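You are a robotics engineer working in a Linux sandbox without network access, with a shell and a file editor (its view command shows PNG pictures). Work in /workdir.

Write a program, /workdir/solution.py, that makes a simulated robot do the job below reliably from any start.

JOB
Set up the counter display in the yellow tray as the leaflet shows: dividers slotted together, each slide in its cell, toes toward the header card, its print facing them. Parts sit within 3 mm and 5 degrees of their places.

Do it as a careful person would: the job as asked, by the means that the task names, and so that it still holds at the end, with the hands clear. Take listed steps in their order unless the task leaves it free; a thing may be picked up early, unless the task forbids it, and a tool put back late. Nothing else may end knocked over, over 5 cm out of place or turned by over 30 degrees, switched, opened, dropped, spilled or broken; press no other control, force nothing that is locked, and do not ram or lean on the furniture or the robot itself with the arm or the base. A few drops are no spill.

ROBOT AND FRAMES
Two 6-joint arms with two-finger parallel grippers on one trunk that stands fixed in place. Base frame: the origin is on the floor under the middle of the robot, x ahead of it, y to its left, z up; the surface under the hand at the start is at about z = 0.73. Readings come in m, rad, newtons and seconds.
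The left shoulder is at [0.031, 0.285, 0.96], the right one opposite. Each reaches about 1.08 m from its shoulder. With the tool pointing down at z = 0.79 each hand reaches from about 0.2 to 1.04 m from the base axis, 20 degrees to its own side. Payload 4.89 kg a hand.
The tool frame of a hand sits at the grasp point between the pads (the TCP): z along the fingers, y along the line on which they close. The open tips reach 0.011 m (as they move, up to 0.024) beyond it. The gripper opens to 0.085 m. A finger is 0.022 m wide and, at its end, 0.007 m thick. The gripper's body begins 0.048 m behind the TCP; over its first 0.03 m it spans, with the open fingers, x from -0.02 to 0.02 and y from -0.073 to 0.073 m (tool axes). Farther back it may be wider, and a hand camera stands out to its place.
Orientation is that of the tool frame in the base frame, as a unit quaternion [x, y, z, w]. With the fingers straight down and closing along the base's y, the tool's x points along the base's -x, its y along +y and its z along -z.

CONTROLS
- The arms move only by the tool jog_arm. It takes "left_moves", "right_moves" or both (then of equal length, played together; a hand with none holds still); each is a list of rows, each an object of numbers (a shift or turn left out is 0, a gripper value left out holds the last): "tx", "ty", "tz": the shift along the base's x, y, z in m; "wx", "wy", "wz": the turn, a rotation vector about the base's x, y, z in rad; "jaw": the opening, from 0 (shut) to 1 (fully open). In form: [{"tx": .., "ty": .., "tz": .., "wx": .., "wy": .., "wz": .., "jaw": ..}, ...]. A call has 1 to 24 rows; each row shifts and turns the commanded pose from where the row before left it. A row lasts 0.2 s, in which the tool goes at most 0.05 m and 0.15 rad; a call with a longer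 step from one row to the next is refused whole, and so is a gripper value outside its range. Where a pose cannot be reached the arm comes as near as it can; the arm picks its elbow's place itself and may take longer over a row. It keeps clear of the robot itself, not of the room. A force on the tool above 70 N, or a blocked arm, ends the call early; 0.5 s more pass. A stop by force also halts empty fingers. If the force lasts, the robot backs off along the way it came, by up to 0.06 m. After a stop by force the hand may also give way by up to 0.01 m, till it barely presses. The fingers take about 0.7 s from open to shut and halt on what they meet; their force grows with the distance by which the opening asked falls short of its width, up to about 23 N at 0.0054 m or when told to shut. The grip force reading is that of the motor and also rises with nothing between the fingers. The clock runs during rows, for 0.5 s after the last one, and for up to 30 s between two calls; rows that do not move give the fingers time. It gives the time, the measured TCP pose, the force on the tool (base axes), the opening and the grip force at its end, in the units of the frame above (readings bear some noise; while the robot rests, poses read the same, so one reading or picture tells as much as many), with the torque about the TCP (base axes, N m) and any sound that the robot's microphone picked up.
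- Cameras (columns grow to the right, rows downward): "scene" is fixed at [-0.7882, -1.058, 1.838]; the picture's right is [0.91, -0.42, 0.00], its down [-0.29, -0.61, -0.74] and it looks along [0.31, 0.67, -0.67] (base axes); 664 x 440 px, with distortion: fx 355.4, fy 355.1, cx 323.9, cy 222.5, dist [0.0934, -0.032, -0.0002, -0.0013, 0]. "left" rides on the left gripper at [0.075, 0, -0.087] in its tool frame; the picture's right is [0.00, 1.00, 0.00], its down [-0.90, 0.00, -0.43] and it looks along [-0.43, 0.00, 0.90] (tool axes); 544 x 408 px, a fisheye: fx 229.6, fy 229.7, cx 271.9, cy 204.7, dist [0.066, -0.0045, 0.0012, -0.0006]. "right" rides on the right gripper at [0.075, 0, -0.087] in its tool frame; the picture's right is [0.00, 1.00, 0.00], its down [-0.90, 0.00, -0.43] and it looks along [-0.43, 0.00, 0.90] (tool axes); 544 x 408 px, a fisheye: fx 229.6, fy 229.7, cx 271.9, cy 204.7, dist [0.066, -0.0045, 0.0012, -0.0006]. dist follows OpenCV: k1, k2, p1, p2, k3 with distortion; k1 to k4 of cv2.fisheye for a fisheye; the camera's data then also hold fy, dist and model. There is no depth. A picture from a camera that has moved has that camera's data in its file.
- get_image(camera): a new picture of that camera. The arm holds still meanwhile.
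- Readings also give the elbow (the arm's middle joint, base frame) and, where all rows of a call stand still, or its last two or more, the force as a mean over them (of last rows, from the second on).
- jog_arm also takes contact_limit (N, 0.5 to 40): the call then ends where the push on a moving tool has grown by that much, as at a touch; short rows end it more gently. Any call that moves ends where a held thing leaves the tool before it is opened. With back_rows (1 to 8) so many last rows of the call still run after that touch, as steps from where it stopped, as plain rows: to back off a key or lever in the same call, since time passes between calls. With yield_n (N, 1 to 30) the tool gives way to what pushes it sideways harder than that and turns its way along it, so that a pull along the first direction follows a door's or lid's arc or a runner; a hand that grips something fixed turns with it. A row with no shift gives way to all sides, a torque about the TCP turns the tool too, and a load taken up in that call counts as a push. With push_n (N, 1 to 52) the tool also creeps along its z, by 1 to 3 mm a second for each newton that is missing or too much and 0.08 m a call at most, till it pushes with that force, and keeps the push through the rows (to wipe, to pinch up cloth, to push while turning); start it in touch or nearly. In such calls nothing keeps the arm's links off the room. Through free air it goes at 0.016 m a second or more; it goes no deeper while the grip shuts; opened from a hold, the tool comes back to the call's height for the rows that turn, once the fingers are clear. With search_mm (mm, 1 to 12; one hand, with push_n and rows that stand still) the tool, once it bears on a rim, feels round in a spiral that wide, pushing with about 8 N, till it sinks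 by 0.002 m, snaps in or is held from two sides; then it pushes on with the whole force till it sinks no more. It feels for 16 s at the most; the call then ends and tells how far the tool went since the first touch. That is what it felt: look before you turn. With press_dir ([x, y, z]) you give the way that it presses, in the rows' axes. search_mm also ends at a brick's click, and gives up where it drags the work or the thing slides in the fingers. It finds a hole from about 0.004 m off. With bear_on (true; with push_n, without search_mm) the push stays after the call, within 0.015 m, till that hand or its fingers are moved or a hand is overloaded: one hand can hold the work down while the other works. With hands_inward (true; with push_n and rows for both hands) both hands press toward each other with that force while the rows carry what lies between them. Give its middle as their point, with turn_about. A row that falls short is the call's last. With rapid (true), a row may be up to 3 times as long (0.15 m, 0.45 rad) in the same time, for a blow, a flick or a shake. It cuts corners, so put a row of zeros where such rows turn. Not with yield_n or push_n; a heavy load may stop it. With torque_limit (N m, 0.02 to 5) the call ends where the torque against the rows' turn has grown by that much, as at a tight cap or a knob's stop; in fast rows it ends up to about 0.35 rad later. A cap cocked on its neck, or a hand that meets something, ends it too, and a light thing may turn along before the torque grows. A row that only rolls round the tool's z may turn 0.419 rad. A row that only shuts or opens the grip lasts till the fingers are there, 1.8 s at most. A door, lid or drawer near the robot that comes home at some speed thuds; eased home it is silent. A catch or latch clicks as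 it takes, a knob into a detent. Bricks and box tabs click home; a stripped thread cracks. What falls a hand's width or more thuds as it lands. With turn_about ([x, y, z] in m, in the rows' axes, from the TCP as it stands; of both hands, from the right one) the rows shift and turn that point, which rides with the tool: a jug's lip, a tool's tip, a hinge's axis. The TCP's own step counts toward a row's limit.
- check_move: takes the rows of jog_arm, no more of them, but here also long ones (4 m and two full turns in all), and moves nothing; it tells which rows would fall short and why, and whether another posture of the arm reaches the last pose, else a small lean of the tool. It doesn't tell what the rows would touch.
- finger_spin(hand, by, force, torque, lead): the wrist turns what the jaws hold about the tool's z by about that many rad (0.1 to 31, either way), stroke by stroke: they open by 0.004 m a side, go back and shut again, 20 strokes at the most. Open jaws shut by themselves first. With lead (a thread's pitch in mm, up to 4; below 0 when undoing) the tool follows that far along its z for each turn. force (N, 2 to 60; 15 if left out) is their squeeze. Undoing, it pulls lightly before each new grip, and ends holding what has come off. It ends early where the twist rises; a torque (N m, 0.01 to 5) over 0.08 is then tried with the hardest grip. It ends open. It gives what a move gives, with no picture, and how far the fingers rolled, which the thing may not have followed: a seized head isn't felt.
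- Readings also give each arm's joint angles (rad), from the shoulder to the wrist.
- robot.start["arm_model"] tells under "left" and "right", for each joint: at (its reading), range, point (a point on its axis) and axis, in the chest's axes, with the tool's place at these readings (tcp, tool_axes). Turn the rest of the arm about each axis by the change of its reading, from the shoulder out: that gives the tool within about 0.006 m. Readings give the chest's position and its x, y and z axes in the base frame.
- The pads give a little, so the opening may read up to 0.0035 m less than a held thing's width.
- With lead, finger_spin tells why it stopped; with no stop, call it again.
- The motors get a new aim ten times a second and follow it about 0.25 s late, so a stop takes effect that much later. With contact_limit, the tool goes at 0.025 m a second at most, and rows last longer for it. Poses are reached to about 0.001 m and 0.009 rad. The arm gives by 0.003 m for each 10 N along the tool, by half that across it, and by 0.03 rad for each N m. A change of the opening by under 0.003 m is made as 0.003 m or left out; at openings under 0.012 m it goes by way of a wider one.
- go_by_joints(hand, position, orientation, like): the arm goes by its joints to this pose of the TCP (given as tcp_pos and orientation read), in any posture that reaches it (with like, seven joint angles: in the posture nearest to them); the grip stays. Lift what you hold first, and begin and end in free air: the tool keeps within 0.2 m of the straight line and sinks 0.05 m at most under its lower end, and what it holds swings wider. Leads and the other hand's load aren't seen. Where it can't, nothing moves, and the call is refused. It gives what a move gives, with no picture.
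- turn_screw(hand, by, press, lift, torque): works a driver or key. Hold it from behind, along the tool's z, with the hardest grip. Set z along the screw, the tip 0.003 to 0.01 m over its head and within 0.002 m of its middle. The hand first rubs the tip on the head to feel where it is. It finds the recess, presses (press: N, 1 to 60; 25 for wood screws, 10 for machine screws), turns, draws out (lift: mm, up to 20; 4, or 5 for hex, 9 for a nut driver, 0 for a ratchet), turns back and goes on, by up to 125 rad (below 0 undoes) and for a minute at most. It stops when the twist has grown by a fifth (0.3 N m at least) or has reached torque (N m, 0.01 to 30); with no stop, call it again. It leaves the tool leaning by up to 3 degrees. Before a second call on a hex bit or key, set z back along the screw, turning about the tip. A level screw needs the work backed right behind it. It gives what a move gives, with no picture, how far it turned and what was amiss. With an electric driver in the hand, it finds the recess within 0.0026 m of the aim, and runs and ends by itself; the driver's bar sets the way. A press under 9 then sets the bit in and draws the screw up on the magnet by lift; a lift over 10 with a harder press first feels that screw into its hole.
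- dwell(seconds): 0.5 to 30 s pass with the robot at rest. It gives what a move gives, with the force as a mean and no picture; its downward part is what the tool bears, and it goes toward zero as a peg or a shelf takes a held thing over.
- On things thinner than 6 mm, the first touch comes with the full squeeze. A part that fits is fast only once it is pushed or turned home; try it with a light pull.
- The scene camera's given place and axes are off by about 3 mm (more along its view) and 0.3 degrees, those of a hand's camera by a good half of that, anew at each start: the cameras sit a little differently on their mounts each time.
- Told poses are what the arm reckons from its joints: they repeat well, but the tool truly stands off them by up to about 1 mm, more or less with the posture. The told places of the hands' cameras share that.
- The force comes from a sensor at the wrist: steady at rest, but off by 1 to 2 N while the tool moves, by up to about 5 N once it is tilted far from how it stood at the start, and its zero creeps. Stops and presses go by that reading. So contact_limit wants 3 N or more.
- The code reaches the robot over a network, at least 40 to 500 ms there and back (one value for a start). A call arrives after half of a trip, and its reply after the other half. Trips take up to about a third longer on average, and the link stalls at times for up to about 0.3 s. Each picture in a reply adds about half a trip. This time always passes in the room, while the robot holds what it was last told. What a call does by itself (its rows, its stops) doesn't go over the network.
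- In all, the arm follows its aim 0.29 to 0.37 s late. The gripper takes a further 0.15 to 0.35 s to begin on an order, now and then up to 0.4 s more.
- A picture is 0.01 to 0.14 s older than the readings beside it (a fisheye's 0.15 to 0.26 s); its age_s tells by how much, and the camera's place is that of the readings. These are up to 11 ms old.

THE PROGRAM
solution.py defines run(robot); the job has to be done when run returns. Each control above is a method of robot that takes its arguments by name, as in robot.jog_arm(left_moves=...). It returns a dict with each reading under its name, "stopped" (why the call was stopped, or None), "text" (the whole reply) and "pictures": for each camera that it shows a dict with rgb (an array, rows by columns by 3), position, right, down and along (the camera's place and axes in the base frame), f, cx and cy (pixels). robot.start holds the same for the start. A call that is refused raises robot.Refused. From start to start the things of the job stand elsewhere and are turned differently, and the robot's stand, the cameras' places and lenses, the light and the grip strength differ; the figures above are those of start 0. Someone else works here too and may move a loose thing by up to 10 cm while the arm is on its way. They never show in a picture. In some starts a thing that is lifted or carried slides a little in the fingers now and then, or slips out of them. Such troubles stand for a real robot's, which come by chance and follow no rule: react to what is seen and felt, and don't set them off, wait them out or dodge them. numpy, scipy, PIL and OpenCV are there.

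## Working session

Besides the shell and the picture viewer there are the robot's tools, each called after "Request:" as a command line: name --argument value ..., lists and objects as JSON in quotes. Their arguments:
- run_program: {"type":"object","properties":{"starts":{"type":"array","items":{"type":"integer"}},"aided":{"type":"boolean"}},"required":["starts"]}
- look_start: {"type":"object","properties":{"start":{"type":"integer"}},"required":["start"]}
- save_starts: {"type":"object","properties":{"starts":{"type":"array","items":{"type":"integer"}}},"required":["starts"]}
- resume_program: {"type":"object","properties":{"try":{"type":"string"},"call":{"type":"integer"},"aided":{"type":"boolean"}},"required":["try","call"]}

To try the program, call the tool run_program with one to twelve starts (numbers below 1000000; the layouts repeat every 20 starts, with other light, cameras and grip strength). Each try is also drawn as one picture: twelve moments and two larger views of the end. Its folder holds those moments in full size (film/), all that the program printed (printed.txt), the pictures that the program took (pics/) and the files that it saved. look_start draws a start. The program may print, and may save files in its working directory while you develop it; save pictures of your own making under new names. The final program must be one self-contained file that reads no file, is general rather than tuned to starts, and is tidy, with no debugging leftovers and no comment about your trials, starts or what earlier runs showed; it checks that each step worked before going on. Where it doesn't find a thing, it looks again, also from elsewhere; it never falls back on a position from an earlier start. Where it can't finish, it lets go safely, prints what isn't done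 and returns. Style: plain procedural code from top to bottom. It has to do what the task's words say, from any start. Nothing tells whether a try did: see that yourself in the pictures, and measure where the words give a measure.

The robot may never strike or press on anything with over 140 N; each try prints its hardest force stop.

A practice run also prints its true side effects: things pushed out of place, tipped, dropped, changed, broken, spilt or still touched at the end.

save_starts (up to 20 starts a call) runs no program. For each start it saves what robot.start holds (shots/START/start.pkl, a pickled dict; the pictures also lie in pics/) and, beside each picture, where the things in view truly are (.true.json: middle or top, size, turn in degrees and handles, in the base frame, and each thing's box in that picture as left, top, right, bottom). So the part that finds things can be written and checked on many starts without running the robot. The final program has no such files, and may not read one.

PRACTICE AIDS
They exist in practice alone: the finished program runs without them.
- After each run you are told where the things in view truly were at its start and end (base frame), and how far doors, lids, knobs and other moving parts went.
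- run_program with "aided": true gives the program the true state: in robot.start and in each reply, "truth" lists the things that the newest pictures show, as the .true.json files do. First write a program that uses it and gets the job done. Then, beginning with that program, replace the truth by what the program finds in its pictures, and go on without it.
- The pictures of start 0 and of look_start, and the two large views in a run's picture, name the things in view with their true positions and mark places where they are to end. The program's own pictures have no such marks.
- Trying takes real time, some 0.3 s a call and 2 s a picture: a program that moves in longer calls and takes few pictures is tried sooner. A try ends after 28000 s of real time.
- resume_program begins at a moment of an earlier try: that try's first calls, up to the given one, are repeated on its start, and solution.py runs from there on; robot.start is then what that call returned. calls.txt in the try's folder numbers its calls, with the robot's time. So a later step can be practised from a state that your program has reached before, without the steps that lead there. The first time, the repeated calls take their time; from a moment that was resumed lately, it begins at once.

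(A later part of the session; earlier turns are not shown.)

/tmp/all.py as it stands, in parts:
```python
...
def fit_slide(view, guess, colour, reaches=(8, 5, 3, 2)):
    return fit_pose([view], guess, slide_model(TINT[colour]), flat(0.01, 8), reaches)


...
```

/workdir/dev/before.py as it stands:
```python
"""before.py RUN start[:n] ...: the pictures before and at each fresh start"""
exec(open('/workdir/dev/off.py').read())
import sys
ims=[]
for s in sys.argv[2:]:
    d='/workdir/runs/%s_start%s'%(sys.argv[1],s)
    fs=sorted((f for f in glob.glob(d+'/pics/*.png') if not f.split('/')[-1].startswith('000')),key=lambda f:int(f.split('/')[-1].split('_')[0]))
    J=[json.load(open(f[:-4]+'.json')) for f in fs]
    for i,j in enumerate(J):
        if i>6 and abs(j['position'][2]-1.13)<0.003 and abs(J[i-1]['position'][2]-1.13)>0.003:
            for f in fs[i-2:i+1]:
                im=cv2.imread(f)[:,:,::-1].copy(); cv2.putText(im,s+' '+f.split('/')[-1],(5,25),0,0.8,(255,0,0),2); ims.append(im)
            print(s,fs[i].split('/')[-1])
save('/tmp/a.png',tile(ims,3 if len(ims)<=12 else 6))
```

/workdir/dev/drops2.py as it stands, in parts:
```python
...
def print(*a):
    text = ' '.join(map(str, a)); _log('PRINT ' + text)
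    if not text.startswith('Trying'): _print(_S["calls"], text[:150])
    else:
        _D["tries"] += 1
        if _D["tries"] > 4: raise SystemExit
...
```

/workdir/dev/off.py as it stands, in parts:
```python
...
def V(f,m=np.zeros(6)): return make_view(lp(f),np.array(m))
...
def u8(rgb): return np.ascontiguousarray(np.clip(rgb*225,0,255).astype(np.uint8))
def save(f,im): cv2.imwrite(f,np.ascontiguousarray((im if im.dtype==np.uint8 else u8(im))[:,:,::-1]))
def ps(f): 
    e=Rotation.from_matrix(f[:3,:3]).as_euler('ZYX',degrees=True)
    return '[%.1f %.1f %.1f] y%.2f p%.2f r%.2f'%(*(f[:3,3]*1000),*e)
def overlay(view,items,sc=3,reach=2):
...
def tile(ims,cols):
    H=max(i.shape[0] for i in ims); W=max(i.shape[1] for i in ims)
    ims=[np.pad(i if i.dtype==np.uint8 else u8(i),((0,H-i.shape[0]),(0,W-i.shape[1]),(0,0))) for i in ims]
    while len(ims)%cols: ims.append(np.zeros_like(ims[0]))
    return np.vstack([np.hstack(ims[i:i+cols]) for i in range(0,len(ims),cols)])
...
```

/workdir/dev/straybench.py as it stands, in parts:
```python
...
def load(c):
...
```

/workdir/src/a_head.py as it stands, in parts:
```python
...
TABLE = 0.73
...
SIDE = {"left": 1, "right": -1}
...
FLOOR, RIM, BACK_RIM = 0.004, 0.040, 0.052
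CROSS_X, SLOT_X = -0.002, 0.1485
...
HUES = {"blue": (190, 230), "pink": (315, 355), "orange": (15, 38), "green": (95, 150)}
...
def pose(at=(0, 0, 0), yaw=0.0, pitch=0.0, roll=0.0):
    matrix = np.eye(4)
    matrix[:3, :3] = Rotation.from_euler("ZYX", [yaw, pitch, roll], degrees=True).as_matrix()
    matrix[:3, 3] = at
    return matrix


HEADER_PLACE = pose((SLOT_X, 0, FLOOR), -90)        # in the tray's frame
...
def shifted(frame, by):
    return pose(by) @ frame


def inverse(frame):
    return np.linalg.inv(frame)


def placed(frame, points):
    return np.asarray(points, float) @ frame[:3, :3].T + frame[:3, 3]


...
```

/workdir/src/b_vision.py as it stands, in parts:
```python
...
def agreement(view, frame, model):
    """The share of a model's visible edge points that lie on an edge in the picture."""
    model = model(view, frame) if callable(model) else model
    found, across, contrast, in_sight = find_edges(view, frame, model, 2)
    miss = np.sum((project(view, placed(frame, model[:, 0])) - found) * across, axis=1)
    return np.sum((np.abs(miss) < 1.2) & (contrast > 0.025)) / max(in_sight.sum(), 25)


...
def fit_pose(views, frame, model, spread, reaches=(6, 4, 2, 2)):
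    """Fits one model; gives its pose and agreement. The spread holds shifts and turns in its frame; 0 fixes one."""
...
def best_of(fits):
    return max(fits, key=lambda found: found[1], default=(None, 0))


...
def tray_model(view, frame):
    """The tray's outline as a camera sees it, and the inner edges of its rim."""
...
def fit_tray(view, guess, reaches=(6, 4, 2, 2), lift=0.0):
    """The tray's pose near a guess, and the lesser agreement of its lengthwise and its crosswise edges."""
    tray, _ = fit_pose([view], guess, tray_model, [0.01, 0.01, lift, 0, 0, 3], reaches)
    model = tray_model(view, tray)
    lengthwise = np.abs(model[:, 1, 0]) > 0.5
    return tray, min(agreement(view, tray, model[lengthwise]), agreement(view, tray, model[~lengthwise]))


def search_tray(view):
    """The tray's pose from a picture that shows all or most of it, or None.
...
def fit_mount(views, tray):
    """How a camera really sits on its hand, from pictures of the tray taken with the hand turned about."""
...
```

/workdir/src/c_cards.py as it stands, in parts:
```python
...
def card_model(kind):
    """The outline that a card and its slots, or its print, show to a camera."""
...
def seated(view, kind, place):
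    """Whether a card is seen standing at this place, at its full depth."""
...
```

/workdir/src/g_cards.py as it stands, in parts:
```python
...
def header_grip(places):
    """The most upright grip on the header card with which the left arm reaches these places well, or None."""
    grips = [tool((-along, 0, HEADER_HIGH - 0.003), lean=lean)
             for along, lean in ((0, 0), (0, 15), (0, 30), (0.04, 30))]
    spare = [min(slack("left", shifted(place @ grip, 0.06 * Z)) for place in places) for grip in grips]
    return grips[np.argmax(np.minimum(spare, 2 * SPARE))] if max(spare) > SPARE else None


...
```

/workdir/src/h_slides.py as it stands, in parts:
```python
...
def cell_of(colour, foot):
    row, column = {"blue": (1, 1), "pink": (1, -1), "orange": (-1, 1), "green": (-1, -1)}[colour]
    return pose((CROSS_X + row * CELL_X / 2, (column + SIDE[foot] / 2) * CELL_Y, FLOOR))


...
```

View /tmp/a.png

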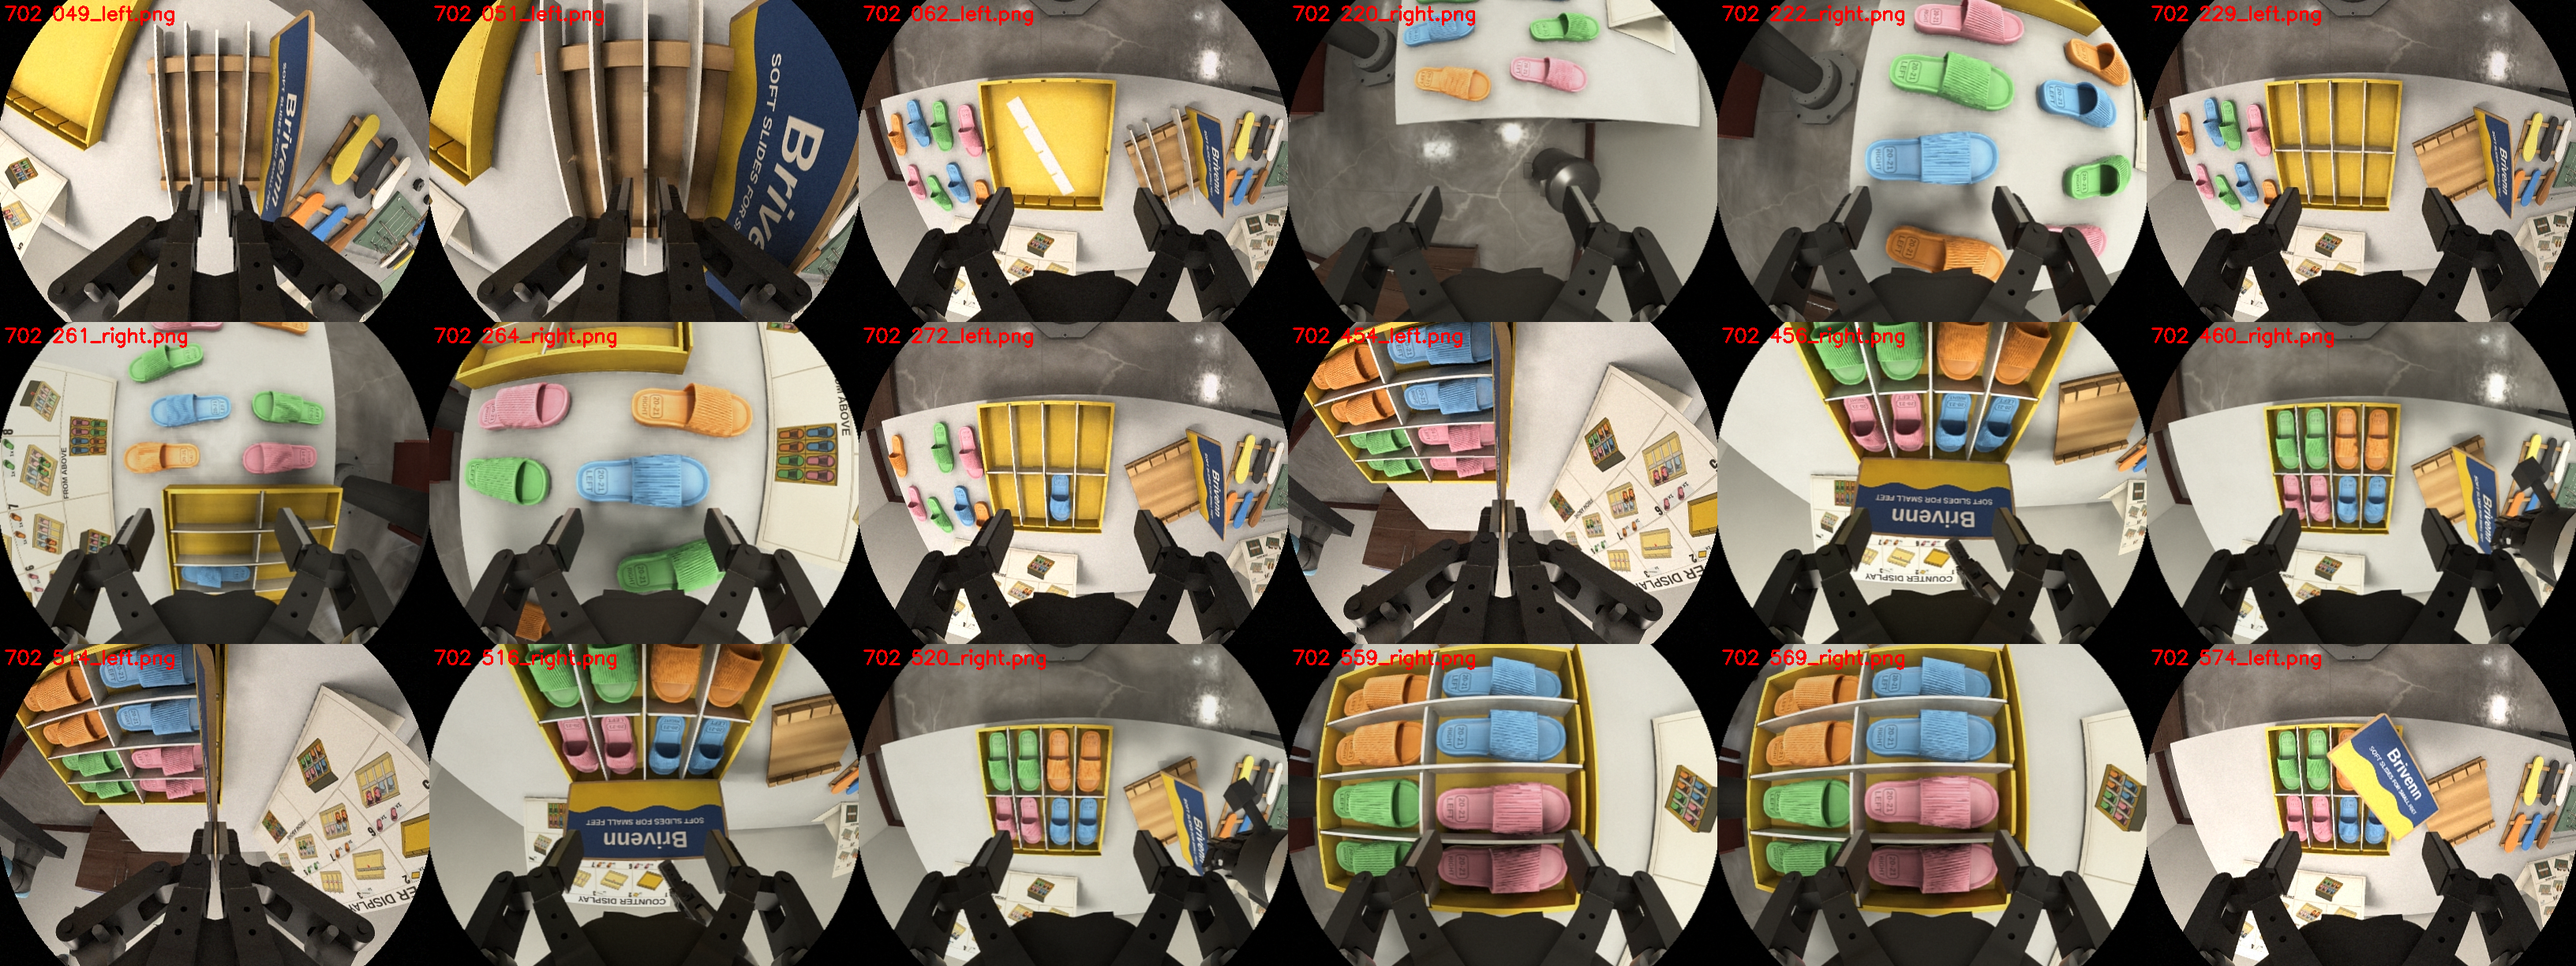

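```bash
cd /workdir; cat >> dev/off.py <<'EOF'
def pics(run,s,hand='*'):
    return sorted((f for f in glob.glob('/workdir/runs/%03d_start%d/pics/*_%s.png'%(run,s,hand)) if not f.split('/')[-1].startswith('000')),key=lambda f:int(f.split('/')[-1].split('_')[0]))
def recal(run,s):
    fs=pics(run,s,'right'); k=0
    while (tray:=search_tray(V(fs[k]))) is None: k+=1
    mr,tray,_=fit_mount([V(f) for f in fs[k+1:k+5]],tray)
    ml,tray,_=fit_mount([V(f) for f in pics(run,s,'left')[:4]],tray)
    return {'right':mr,'left':ml},tray
def PV(run,s,n,M):
    f=glob.glob('/workdir/runs/%03d_start%d/pics/%03d_*.png'%(run,s,n))[0]; return V(f,M[f.split('_')[-1][:-4]])
def shares(view,tray):
    model=tray_model(view,tray); L=np.abs(model[:,1,0])>0.5
    return round(agreement(view,tray,model[L]),2),round(agreement(view,tray,model[~L]),2)
EOF
cat > /tmp/t5.py <<'EOF'
exec(open('/workdir/dev/off.py').read())
M,t0=recal(45,702)
for f in pics(45,702):
    n=int(f.split('/')[-1].split('_')[0])
    if n>425: print(f.split('/')[-1][:-4],np.round(json.load(open(f[:-4]+'.json'))['position'],3),end='; ')
print()
ims=[]
for a,b in ((460,456),(520,516)):
    t=search_tray(PV(45,702,a,M)); v=PV(45,702,b,M); t2,sh=fit_tray(v,t); print(ps(t),ps(t2),sh,shares(v,t),shares(v,t2))
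    ims.append(overlay(v,[(t2,tray_model)],2))
save('/tmp/a.png',tile(ims,2))
EOF
python3 /tmp/t5.py; sed -n '/^def agreement/,/^def /p;/^def find_edges/,/^def /p' src/b_vision.py
```

```text
429_right [ 0.69  -0.012  0.947]; 436_right [ 0.676 -0.049  0.925]; 438_right [ 0.75  -0.076  1.001]; 441_left [0.787 0.183 1.061]; 443_left [0.632 0.305 0.958]; 445_left [0.631 0.305 0.947]; 454_left [0.898 0.13  0.968]; 456_right [ 0.62  -0.012  0.95 ]; 460_right [0.599 0.049 1.131]; 463_right [ 0.75  -0.078  1.   ]; 465_right [0.824 0.015 0.925]; 475_right [0.823 0.016 0.925]; 477_right [0.825 0.082 0.925]; 486_right [0.826 0.082 0.925]; 488_right [ 0.82  -0.119  0.925]; 497_right [ 0.821 -0.119  0.925]; 499_right [ 0.822 -0.051  0.925]; 509_right [ 0.822 -0.05   0.924]; 514_left [0.898 0.129 0.968]; 516_right [ 0.62  -0.013  0.952]; 520_right [0.599 0.05  1.131]; 523_right [ 0.75  -0.078  1.   ]; 525_right [0.824 0.015 0.925]; 535_right [0.824 0.016 0.925]; 537_right [0.826 0.082 0.924]; 546_right [0.826 0.082 0.925]; 548_right [ 0.821 -0.118  0.925]; 557_right [ 0.822 -0.118  0.925]; 559_right [ 0.824 -0.051  0.925]; 569_right [ 0.823 -0.052  0.925]; 574_left [0.602 0.051 1.131]; 577_left [ 0.806 -0.109  0.97 ]; 579_left [ 0.806 -0.048  1.011]; 581_left [0.763 0.041 1.03 ]; 583_left [0.717 0.131 1.032]; 585_left [0.672 0.219 1.029]; 596_right [ 0.793 -0.294  0.95 ]; 614_right [ 0.751 -0.076  1.001]; 616_right [0.828 0.08  0.925]; 618_right [ 0.822 -0.12   0.924]; 623_left [0.901 0.128 0.968]; 625_right [ 0.622 -0.013  0.95 ]; 636_right [ 0.622 -0.013  0.95 ]; 639_left [0.704 0.015 1.061]; 643_right [ 0.751 -0.116  1.06 ]; 
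[751.8 -17.3 730.0] y-1.43 p0.00 r0.00 [747.8 -16.2 730.0] y-1.48 p0.00 r0.00 0.15 (np.float64(0.92), np.float64(0.14)) (np.float64(1.0), np.float64(0.15))
[752.1 -16.9 730.0] y-1.42 p0.00 r0.00 [740.2 -15.8 730.0] y-1.44 p0.00 r0.00 0.20689655172413793 (np.float64(0.99), np.float64(0.01)) (np.float64(0.99), np.float64(0.21))
def find_edges(view, frame, model, reach):
    """Searches across each model edge. Gives the pixel found, the normal there, its contrast, and
    whether the place is in sight at all."""
    points = placed(frame, model[:, 0])
    pixels = project(view, points)
    along = project(view, points + 1e-3 * model[:, 1] @ frame[:3, :3].T) - pixels
    along /= np.linalg.norm(along, axis=1, keepdims=True) + 1e-12
    across = along[:, ::-1] * [1, -1]
    toward = project(view, points + 1e-3 * model[:, 2] @ frame[:3, :3].T) - pixels
    across *= np.sign(np.sum(across * toward, axis=1, keepdims=True))
    offsets = np.arange(-reach - 1.5, reach + 1.51, 0.25)
    grid = (pixels[:, None, None] + offsets[:, None, None] * across[:, None, None]
            + np.arange(-2, 3)[:, None] * along[:, None, None])
    profile = sample(view["rgb"], grid).mean(axis=2)
    change, middle = profile[:, 6:] - profile[:, :-6], offsets[3:-3]
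    rise = np.where(model[:, 3].any(axis=1, keepdims=True), np.einsum("nsc,nc->ns", change, model[:, 3]),
                    np.linalg.norm(change, axis=2) / 2)
    peak = np.zeros(rise.shape, bool)
    peak[:, 3:-3] = (rise[:, 3:-3] >= rise[:, 2:-4]) & (rise[:, 3:-3] > rise[:, 4:-2])
    best = np.clip(np.argmax(np.where(peak, rise, 0) / (1 + (middle / reach) ** 2), axis=1), 3, len(middle) - 4)
    rows = np.arange(len(model))
    before, top, after = rise[rows, best - 3], rise[rows, best], rise[rows, best + 3]
    offset = middle[best] + np.clip(0.375 * (after - before) / np.maximum(2 * top - before - after, 1e-6), -0.4, 0.4)
    found = pixels + offset[:, None] * across
    in_sight = sample(view["clear"], pixels[:, None] + np.array([-2.0, 2.0])[:, None] * across[:, None]).all(axis=1)
    return found, across, np.where(peak[rows, best] & in_sight, top, 0), in_sight


def agreement(view, frame, model):
def agreement(view, frame, model):
    """The share of a model's visible edge points that lie on an edge in the picture."""
    model = model(view, frame) if callable(model) else model
    found, across, contrast, in_sight = find_edges(view, frame, model, 2)
    miss = np.sum((project(view, placed(frame, model[:, 0])) - found) * across, axis=1)
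    return np.sum((np.abs(miss) < 1.2) & (contrast > 0.025)) / max(in_sight.sum(), 25)


def fit(arrange, spread, reaches):
```

View /tmp/a.png

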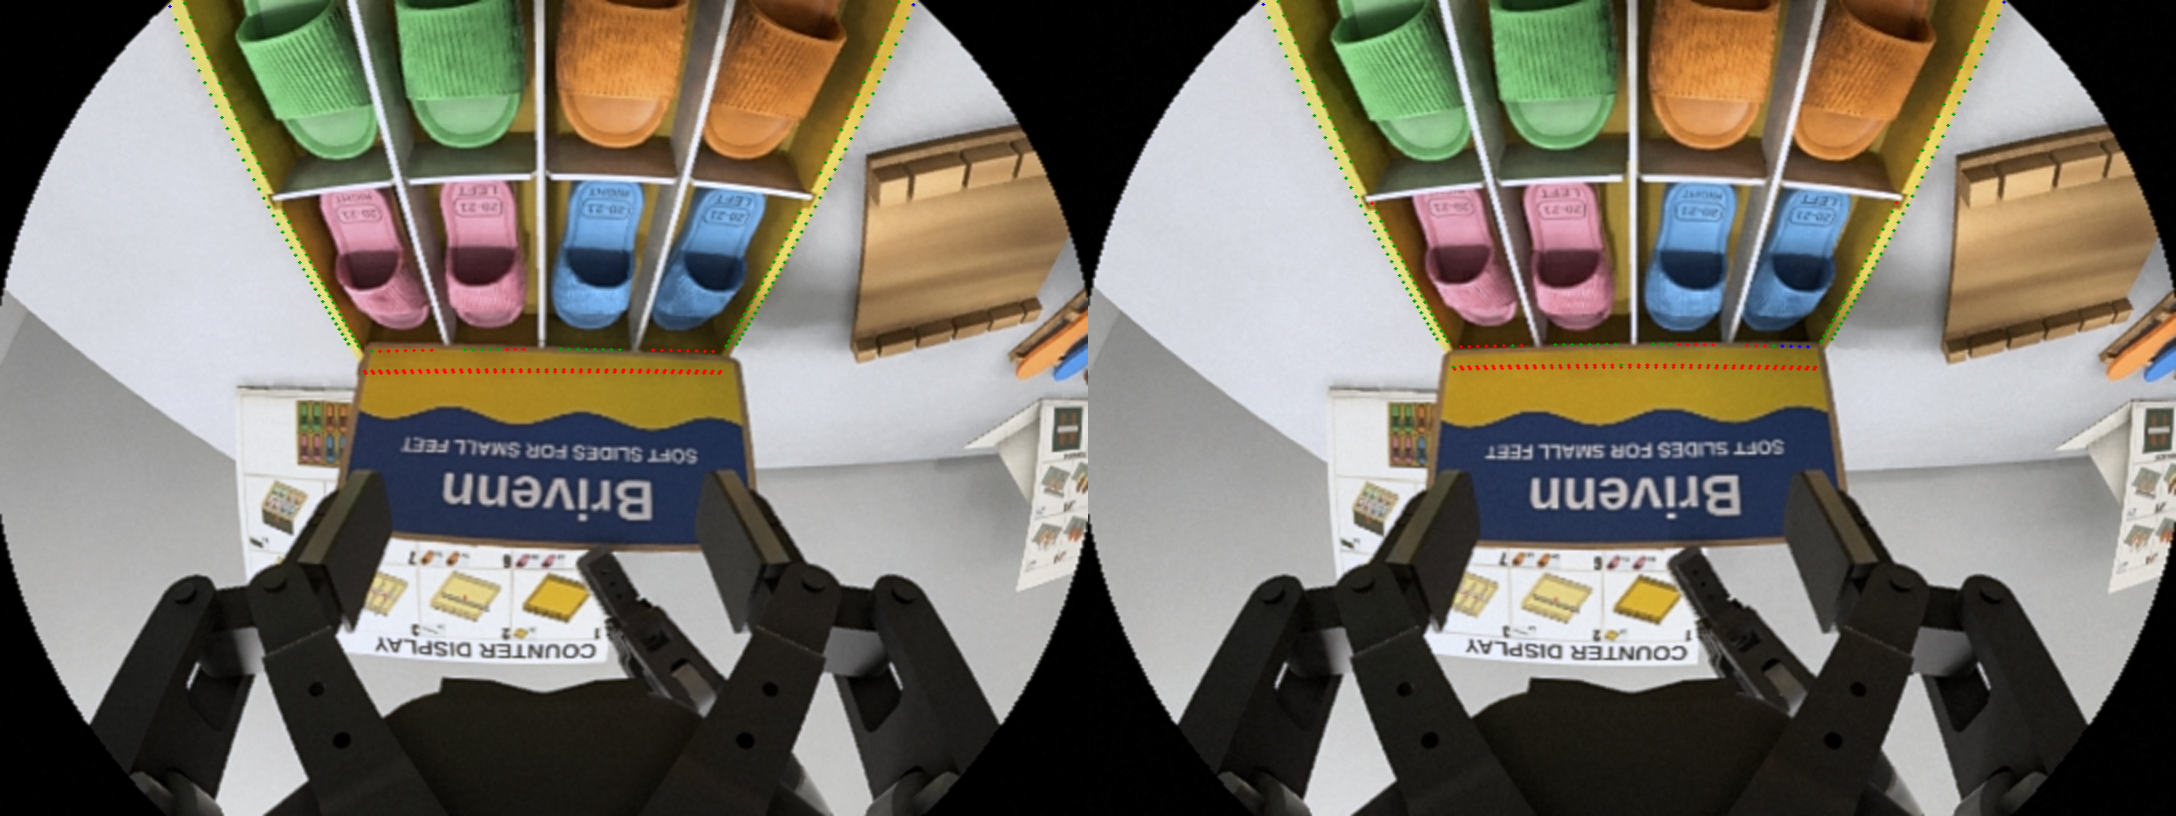

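```bash
cd /workdir; cat > /tmp/t6.py <<'EOF'
exec(open('/workdir/dev/off.py').read())
M,t0=recal(45,702)
ims=[]
model=card_model('header')
def camtool(v): return v['told']
for a,b,l in ((460,456,454),(520,516,514),(614,625,623)):
    t=fit_tray(PV(45,702,a,M),pose((0.752,-0.017,TABLE),-1.4))[0]; v=PV(45,702,b,M)
    above=t@shifted(HEADER_PLACE,(-0.007,0,0.064))
    grip=header_grip([t@HEADER_PLACE]); print('grip',ps(grip))
    print('fixed x',fit_pose([v],t,tray_model,[0,0.005,0,0,0,1])[1])
    res=[]
    for dz in (0,-0.01,-0.02):
      for pv in (-6,0,6):
        res.append(fit_pose([v],above@pose((0,0,dz),pitch=pv),model,[0.005,0.0003,0.005,0,4,0],(8,4,2,2)))
    c,sh=best_of(res); print(b,ps(inverse(above)@c),sh, 'corners',placed(c,[(0.135,0,0),(-0.135,0,0)])[:,2]-TABLE)
    ims.append(overlay(v,[(c,model)],2)); ims.append(cv2.resize(u8(PV(45,702,l,M)['rgb']),None,fx=2,fy=2))
for n in (438,463,523,614):
    v=PV(45,702,n,M); t=fit_tray(v,pose((0.752,-0.017,TABLE),-1.4))[0]
    print(n,ps(t),[tuple(np.round((inverse(t@cell_of(c,f))@fit_slide(v,t@cell_of(c,f),c,(8,4,2,2))[0])[:2,3]*1000,1).tolist()) for c in HUES for f in SIDE])
save('/tmp/a.png',tile([cv2.resize(i,None,fx=0.7,fy=0.7,interpolation=cv2.INTER_AREA) for i in ims],2))
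EOF
python3 /tmp/t6.py
```

```text
grip [-40.0 0.0 132.0] y180.00 p30.00 r180.00
fixed x 0.6213235294117647
456 [-9.0 -1.2 -26.7] y-0.00 p2.75 r0.00 0.7596153846153846 corners [0.0348 0.0478]
grip [-40.0 0.0 132.0] y180.00 p30.00 r180.00
fixed x 0.5698529411764706
516 [-1.9 -0.3 -29.3] y-0.00 p-1.16 r0.00 0.5909090909090909 corners [0.0414 0.036 ]
grip [-40.0 0.0 132.0] y180.00 p30.00 r180.00
fixed x 1.0
625 [0.2 0.0 1.6] y0.00 p0.14 r-0.00 0.9594594594594594 corners [0.0693 0.0699]
438 [751.7 -16.5 730.0] y-1.31 p0.00 r0.00 [(-0.1, 0.8), (0.5, 0.0), (0.5, -0.0), (0.7, 0.0), (0.0, -1.5), (-0.7, 0.5), (-0.3, 0.9), (-1.1, 0.9)]
463 [752.4 -16.6 730.0] y-1.35 p0.00 r0.00 [(2.5, 2.0), (2.9, 0.4), (1.2, -2.1), (1.0, -3.5), (-0.0, -1.6), (-0.7, 0.5), (-0.5, 0.9), (-0.8, 1.1)]
523 [752.4 -16.5 730.0] y-1.33 p0.00 r0.00 [(2.4, 0.2), (3.8, 1.2), (2.2, -5.6), (-4.7, -3.8), (0.2, -1.6), (-0.2, 0.6), (-0.4, 0.9), (-1.1, 0.9)]
614 [754.0 -17.5 730.0] y-1.74 p0.00 r0.00 [(0.2, 0.7), (-0.7, 1.8), (-0.4, 1.2), (1.3, 1.5), (-0.2, -1.2), (-0.8, 0.7), (-0.3, 1.1), (-1.0, 0.7)]
```

View /tmp/a.png

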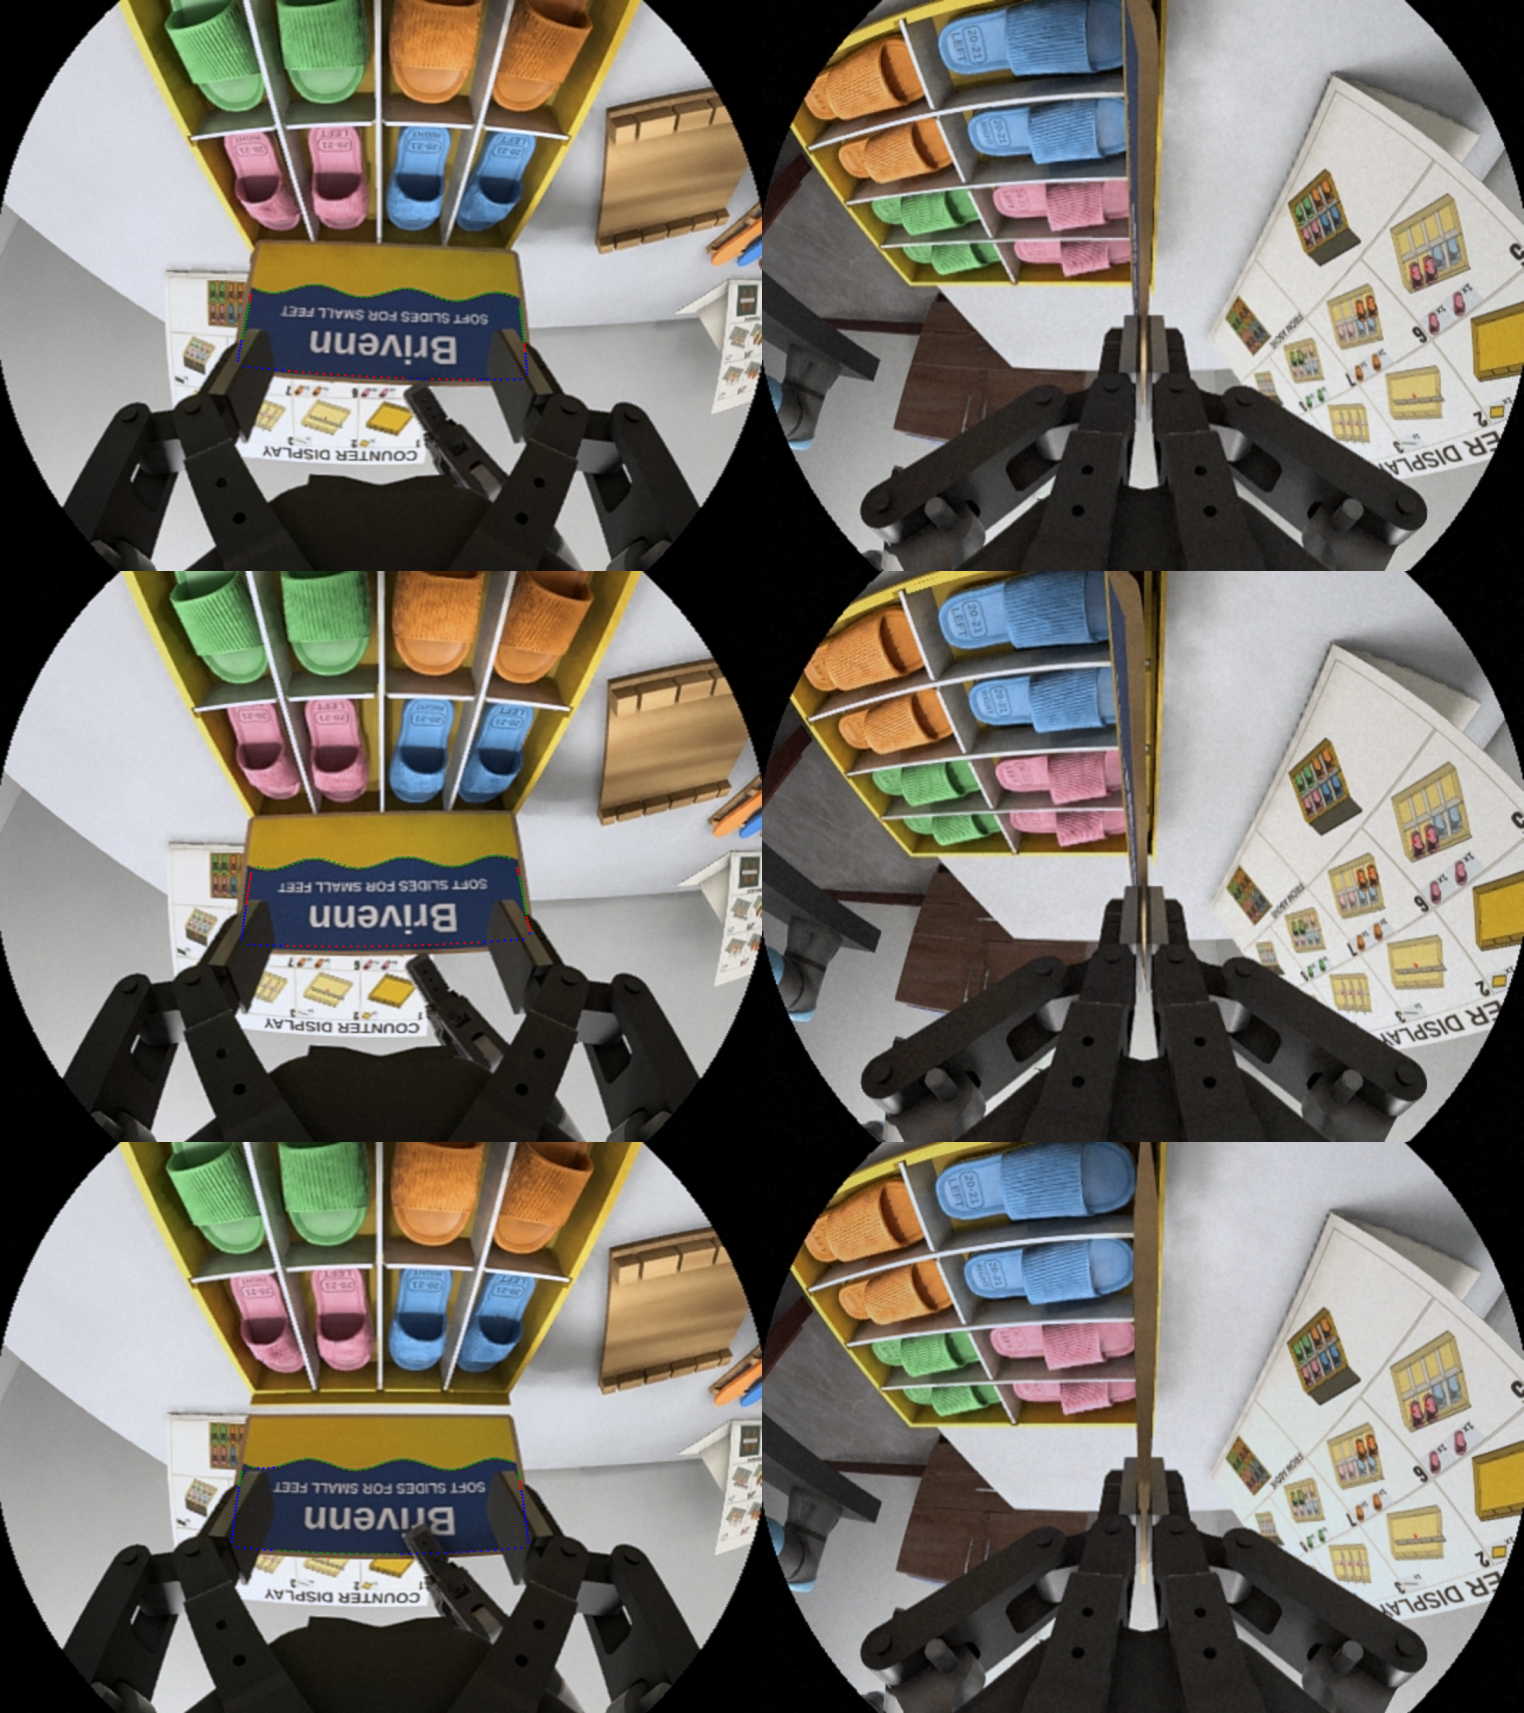

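```bash
cd /workdir; python3 dev/before.py 045 700 701 703 704 706 707
```

```text
700 215_left.png
701 205_left.png
703 231_left.png
703 253_left.png
704 070_left.png
706 294_left.png
707 190_left.png
707 217_left.png
```

View /tmp/a.png

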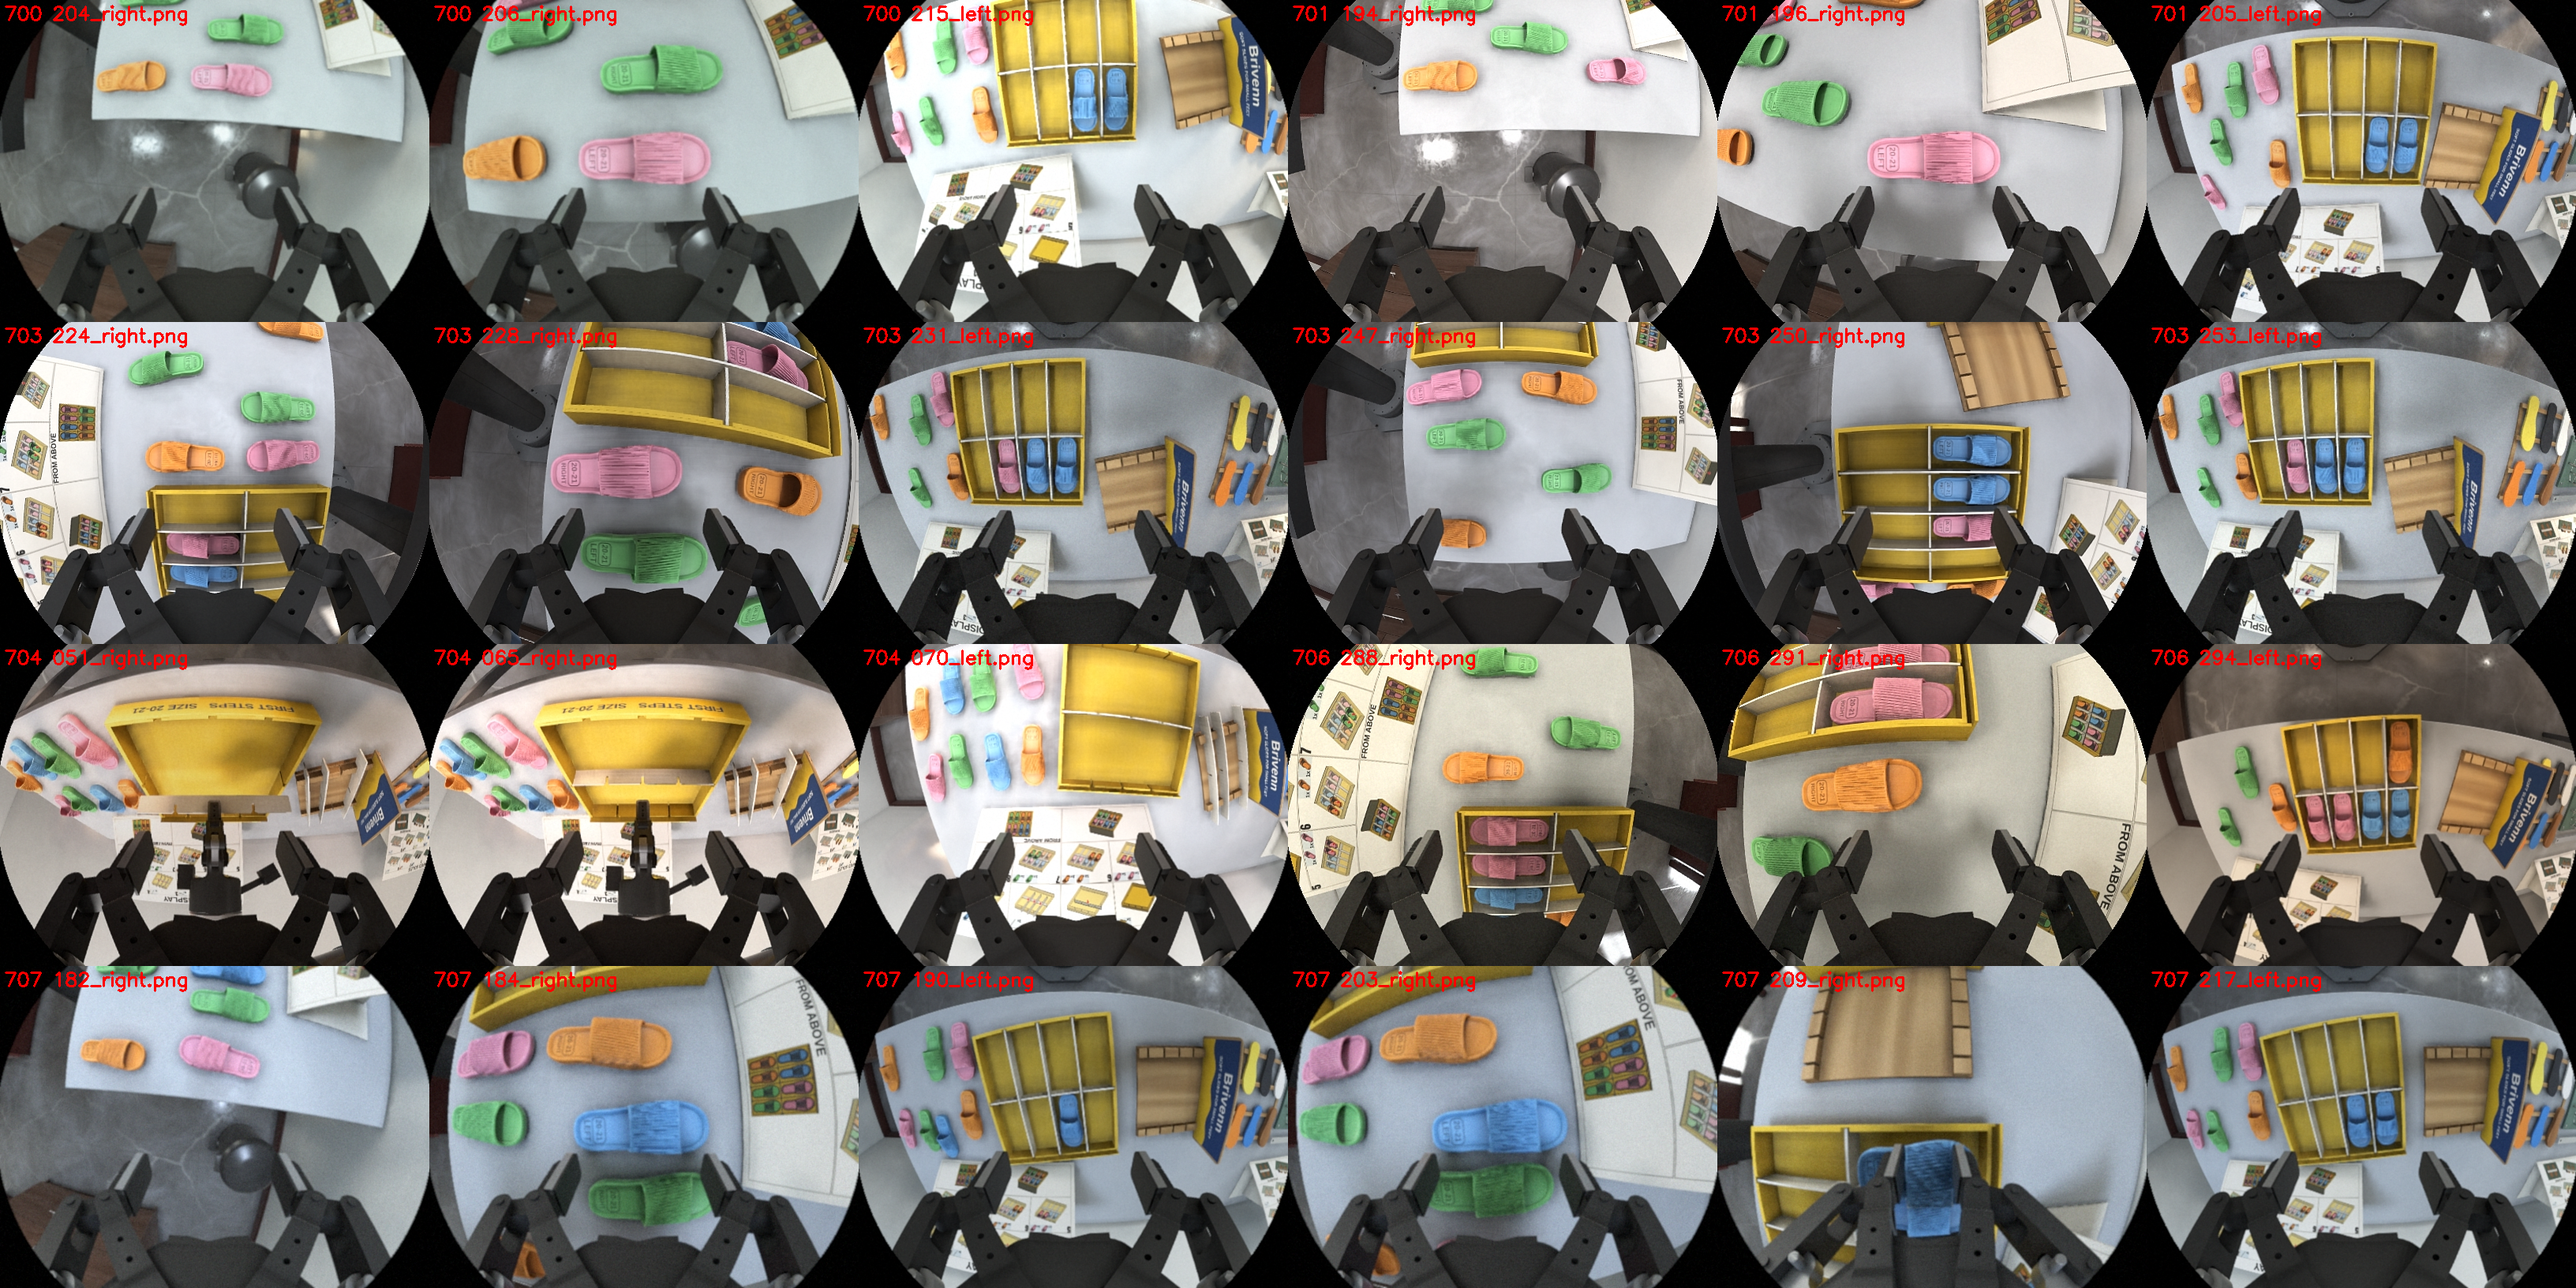

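```bash
cd /workdir; sed -n '/^def seated/,/^def /p;/^def top_model/,/^def /p;/^def card_model/,/^def /p' src/*.py; cat > /tmp/t7.py <<'EOF'
exec(open('/workdir/dev/off.py').read())
ims=[]
M,t0=recal(45,704); t=search_tray(PV(45,704,70,M)); v=PV(45,704,65,M); t2,sh=fit_tray(v,t); print(ps(t),ps(t2),sh)
place=pose((CROSS_X, 0, FLOOR), 90)
for p in (place,place@pose(yaw=180)):
    print(seated(v,'cross',t2@p))
    c,s=fit_pose([v],t2@p,card_model('cross'),[0.001,0.0005,0.004,0,2,0],(4,2,2)); print(ps(inverse(t2@p)@c),s)
ims.append(overlay(v,[(t2,tray_model),(t2@place,card_model('cross'))],4)[300:1100,400:1700])
M,t0=recal(45,707); t=search_tray(PV(45,707,217,M)); v=PV(45,707,209,M); t2,sh=fit_tray(v,t); print(ps(t),ps(t2),sh,shares(v,t2))
ims.append(overlay(v,[(t2,tray_model)],3)[400:1200,:1300])
save('/tmp/a.png',tile(ims,1))
EOF
python3 /tmp/t7.py
```

```text
def top_model(half, y=0.0, z=DIVIDER_HIGH):
    """The white upper edge of a divider."""
    return np.concatenate([edge((-half, y + side * CARD / 2, z), (half, y + side * CARD / 2, z), -side * Y, WHITE)
                           for side in (1, -1)])


def print_model():
def card_model(kind):
    """The outline that a card and its slots, or its print, show to a camera."""
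    half, high = LENGTH[kind] / 2, HIGH[kind]

    def outline(view, frame):
        camera = placed(inverse(frame), view["pose"][:3, 3])
        if kind == "header" and camera[1] < -0.04:
            return print_model()
        near = np.sign(camera[1]) * CARD / 2
        edges = []
        for z, out in ((0, -1), (high, 1)):
            y = -near if (camera[2] - z) * out > 0 else near
            edges.append(edge((0.004 - half, y, z), (half - 0.004, y, z), -out * Z, ANY))
        for end in (half, -half):
            y = -near if (camera[0] - end) * end > 0 else near
            edges.append(edge((end, y, 0.003), (end, y, high - 0.003), -X * np.sign(end), ANY, 0.003))
        low, top = NOTCH_Z[kind] - 0.0055, NOTCH_Z[kind] + 0.0055
        for slot in NOTCHES[kind]:
            for side in (1, -1):
                x = slot + side * SLOT / 2
                y = -near if (camera[0] - x) * side < 0 else near
                edges.append(edge((x, y, low), (x, y, top), -side * X, OFF_WHITE, 0.002))
        return np.concatenate(edges)

    return outline


def stand_model(slots):
def seated(view, kind, place):
    """Whether a card is seen standing at this place, at its full depth."""
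    if kind == "header":
        card, share = fit_pose([view], place, card_model(kind), [0.002, 0, 0.005, 1, 2, 0])
        return share > 0.6 and np.abs(card - place)[:3, 3].max() < 0.003 and abs(card[2, 0]) < 0.02
    far = -np.sign(placed(inverse(place), view["pose"][:3, 3])[1]) * CARD / 2
    lifts = np.arange(-20, 21) * 0.0005
    for side in (1, -1):
        spots = [[(side * x, far, DIVIDER_HIGH + lift) for x in np.linspace(0.02, 0.11, 30)] for lift in lifts]
        rgb = sample(view["rgb"], project(view, placed(place, spots)))
        yellow = np.median(rgb @ YELLOW / (rgb @ LIGHT + 0.01), axis=1)
        rise = yellow[8:] - yellow[:-8]
        if rise.max() < 0.15 or not -0.002 < lifts[4 + np.argmax(rise)] < 0.004:
            return False
    return True


def upside_evidence(view, kind, card):
[582.4 162.5 730.0] y-3.05 p0.00 r0.00 [581.7 160.6 730.0] y-3.06 p0.00 r0.00 0.8806818181818182
False
[1.4 0.2 0.0] y0.00 p0.02 r-0.00 0.8161764705882353
False
[-1.3 -0.2 0.0] y-0.00 p-0.02 r0.00 0.8088235294117647
[703.7 2.7 730.0] y7.03 p0.00 r0.00 [703.7 3.5 730.0] y7.18 p0.00 r0.00 0.3246753246753247 (np.float64(1.0), np.float64(0.32))
```

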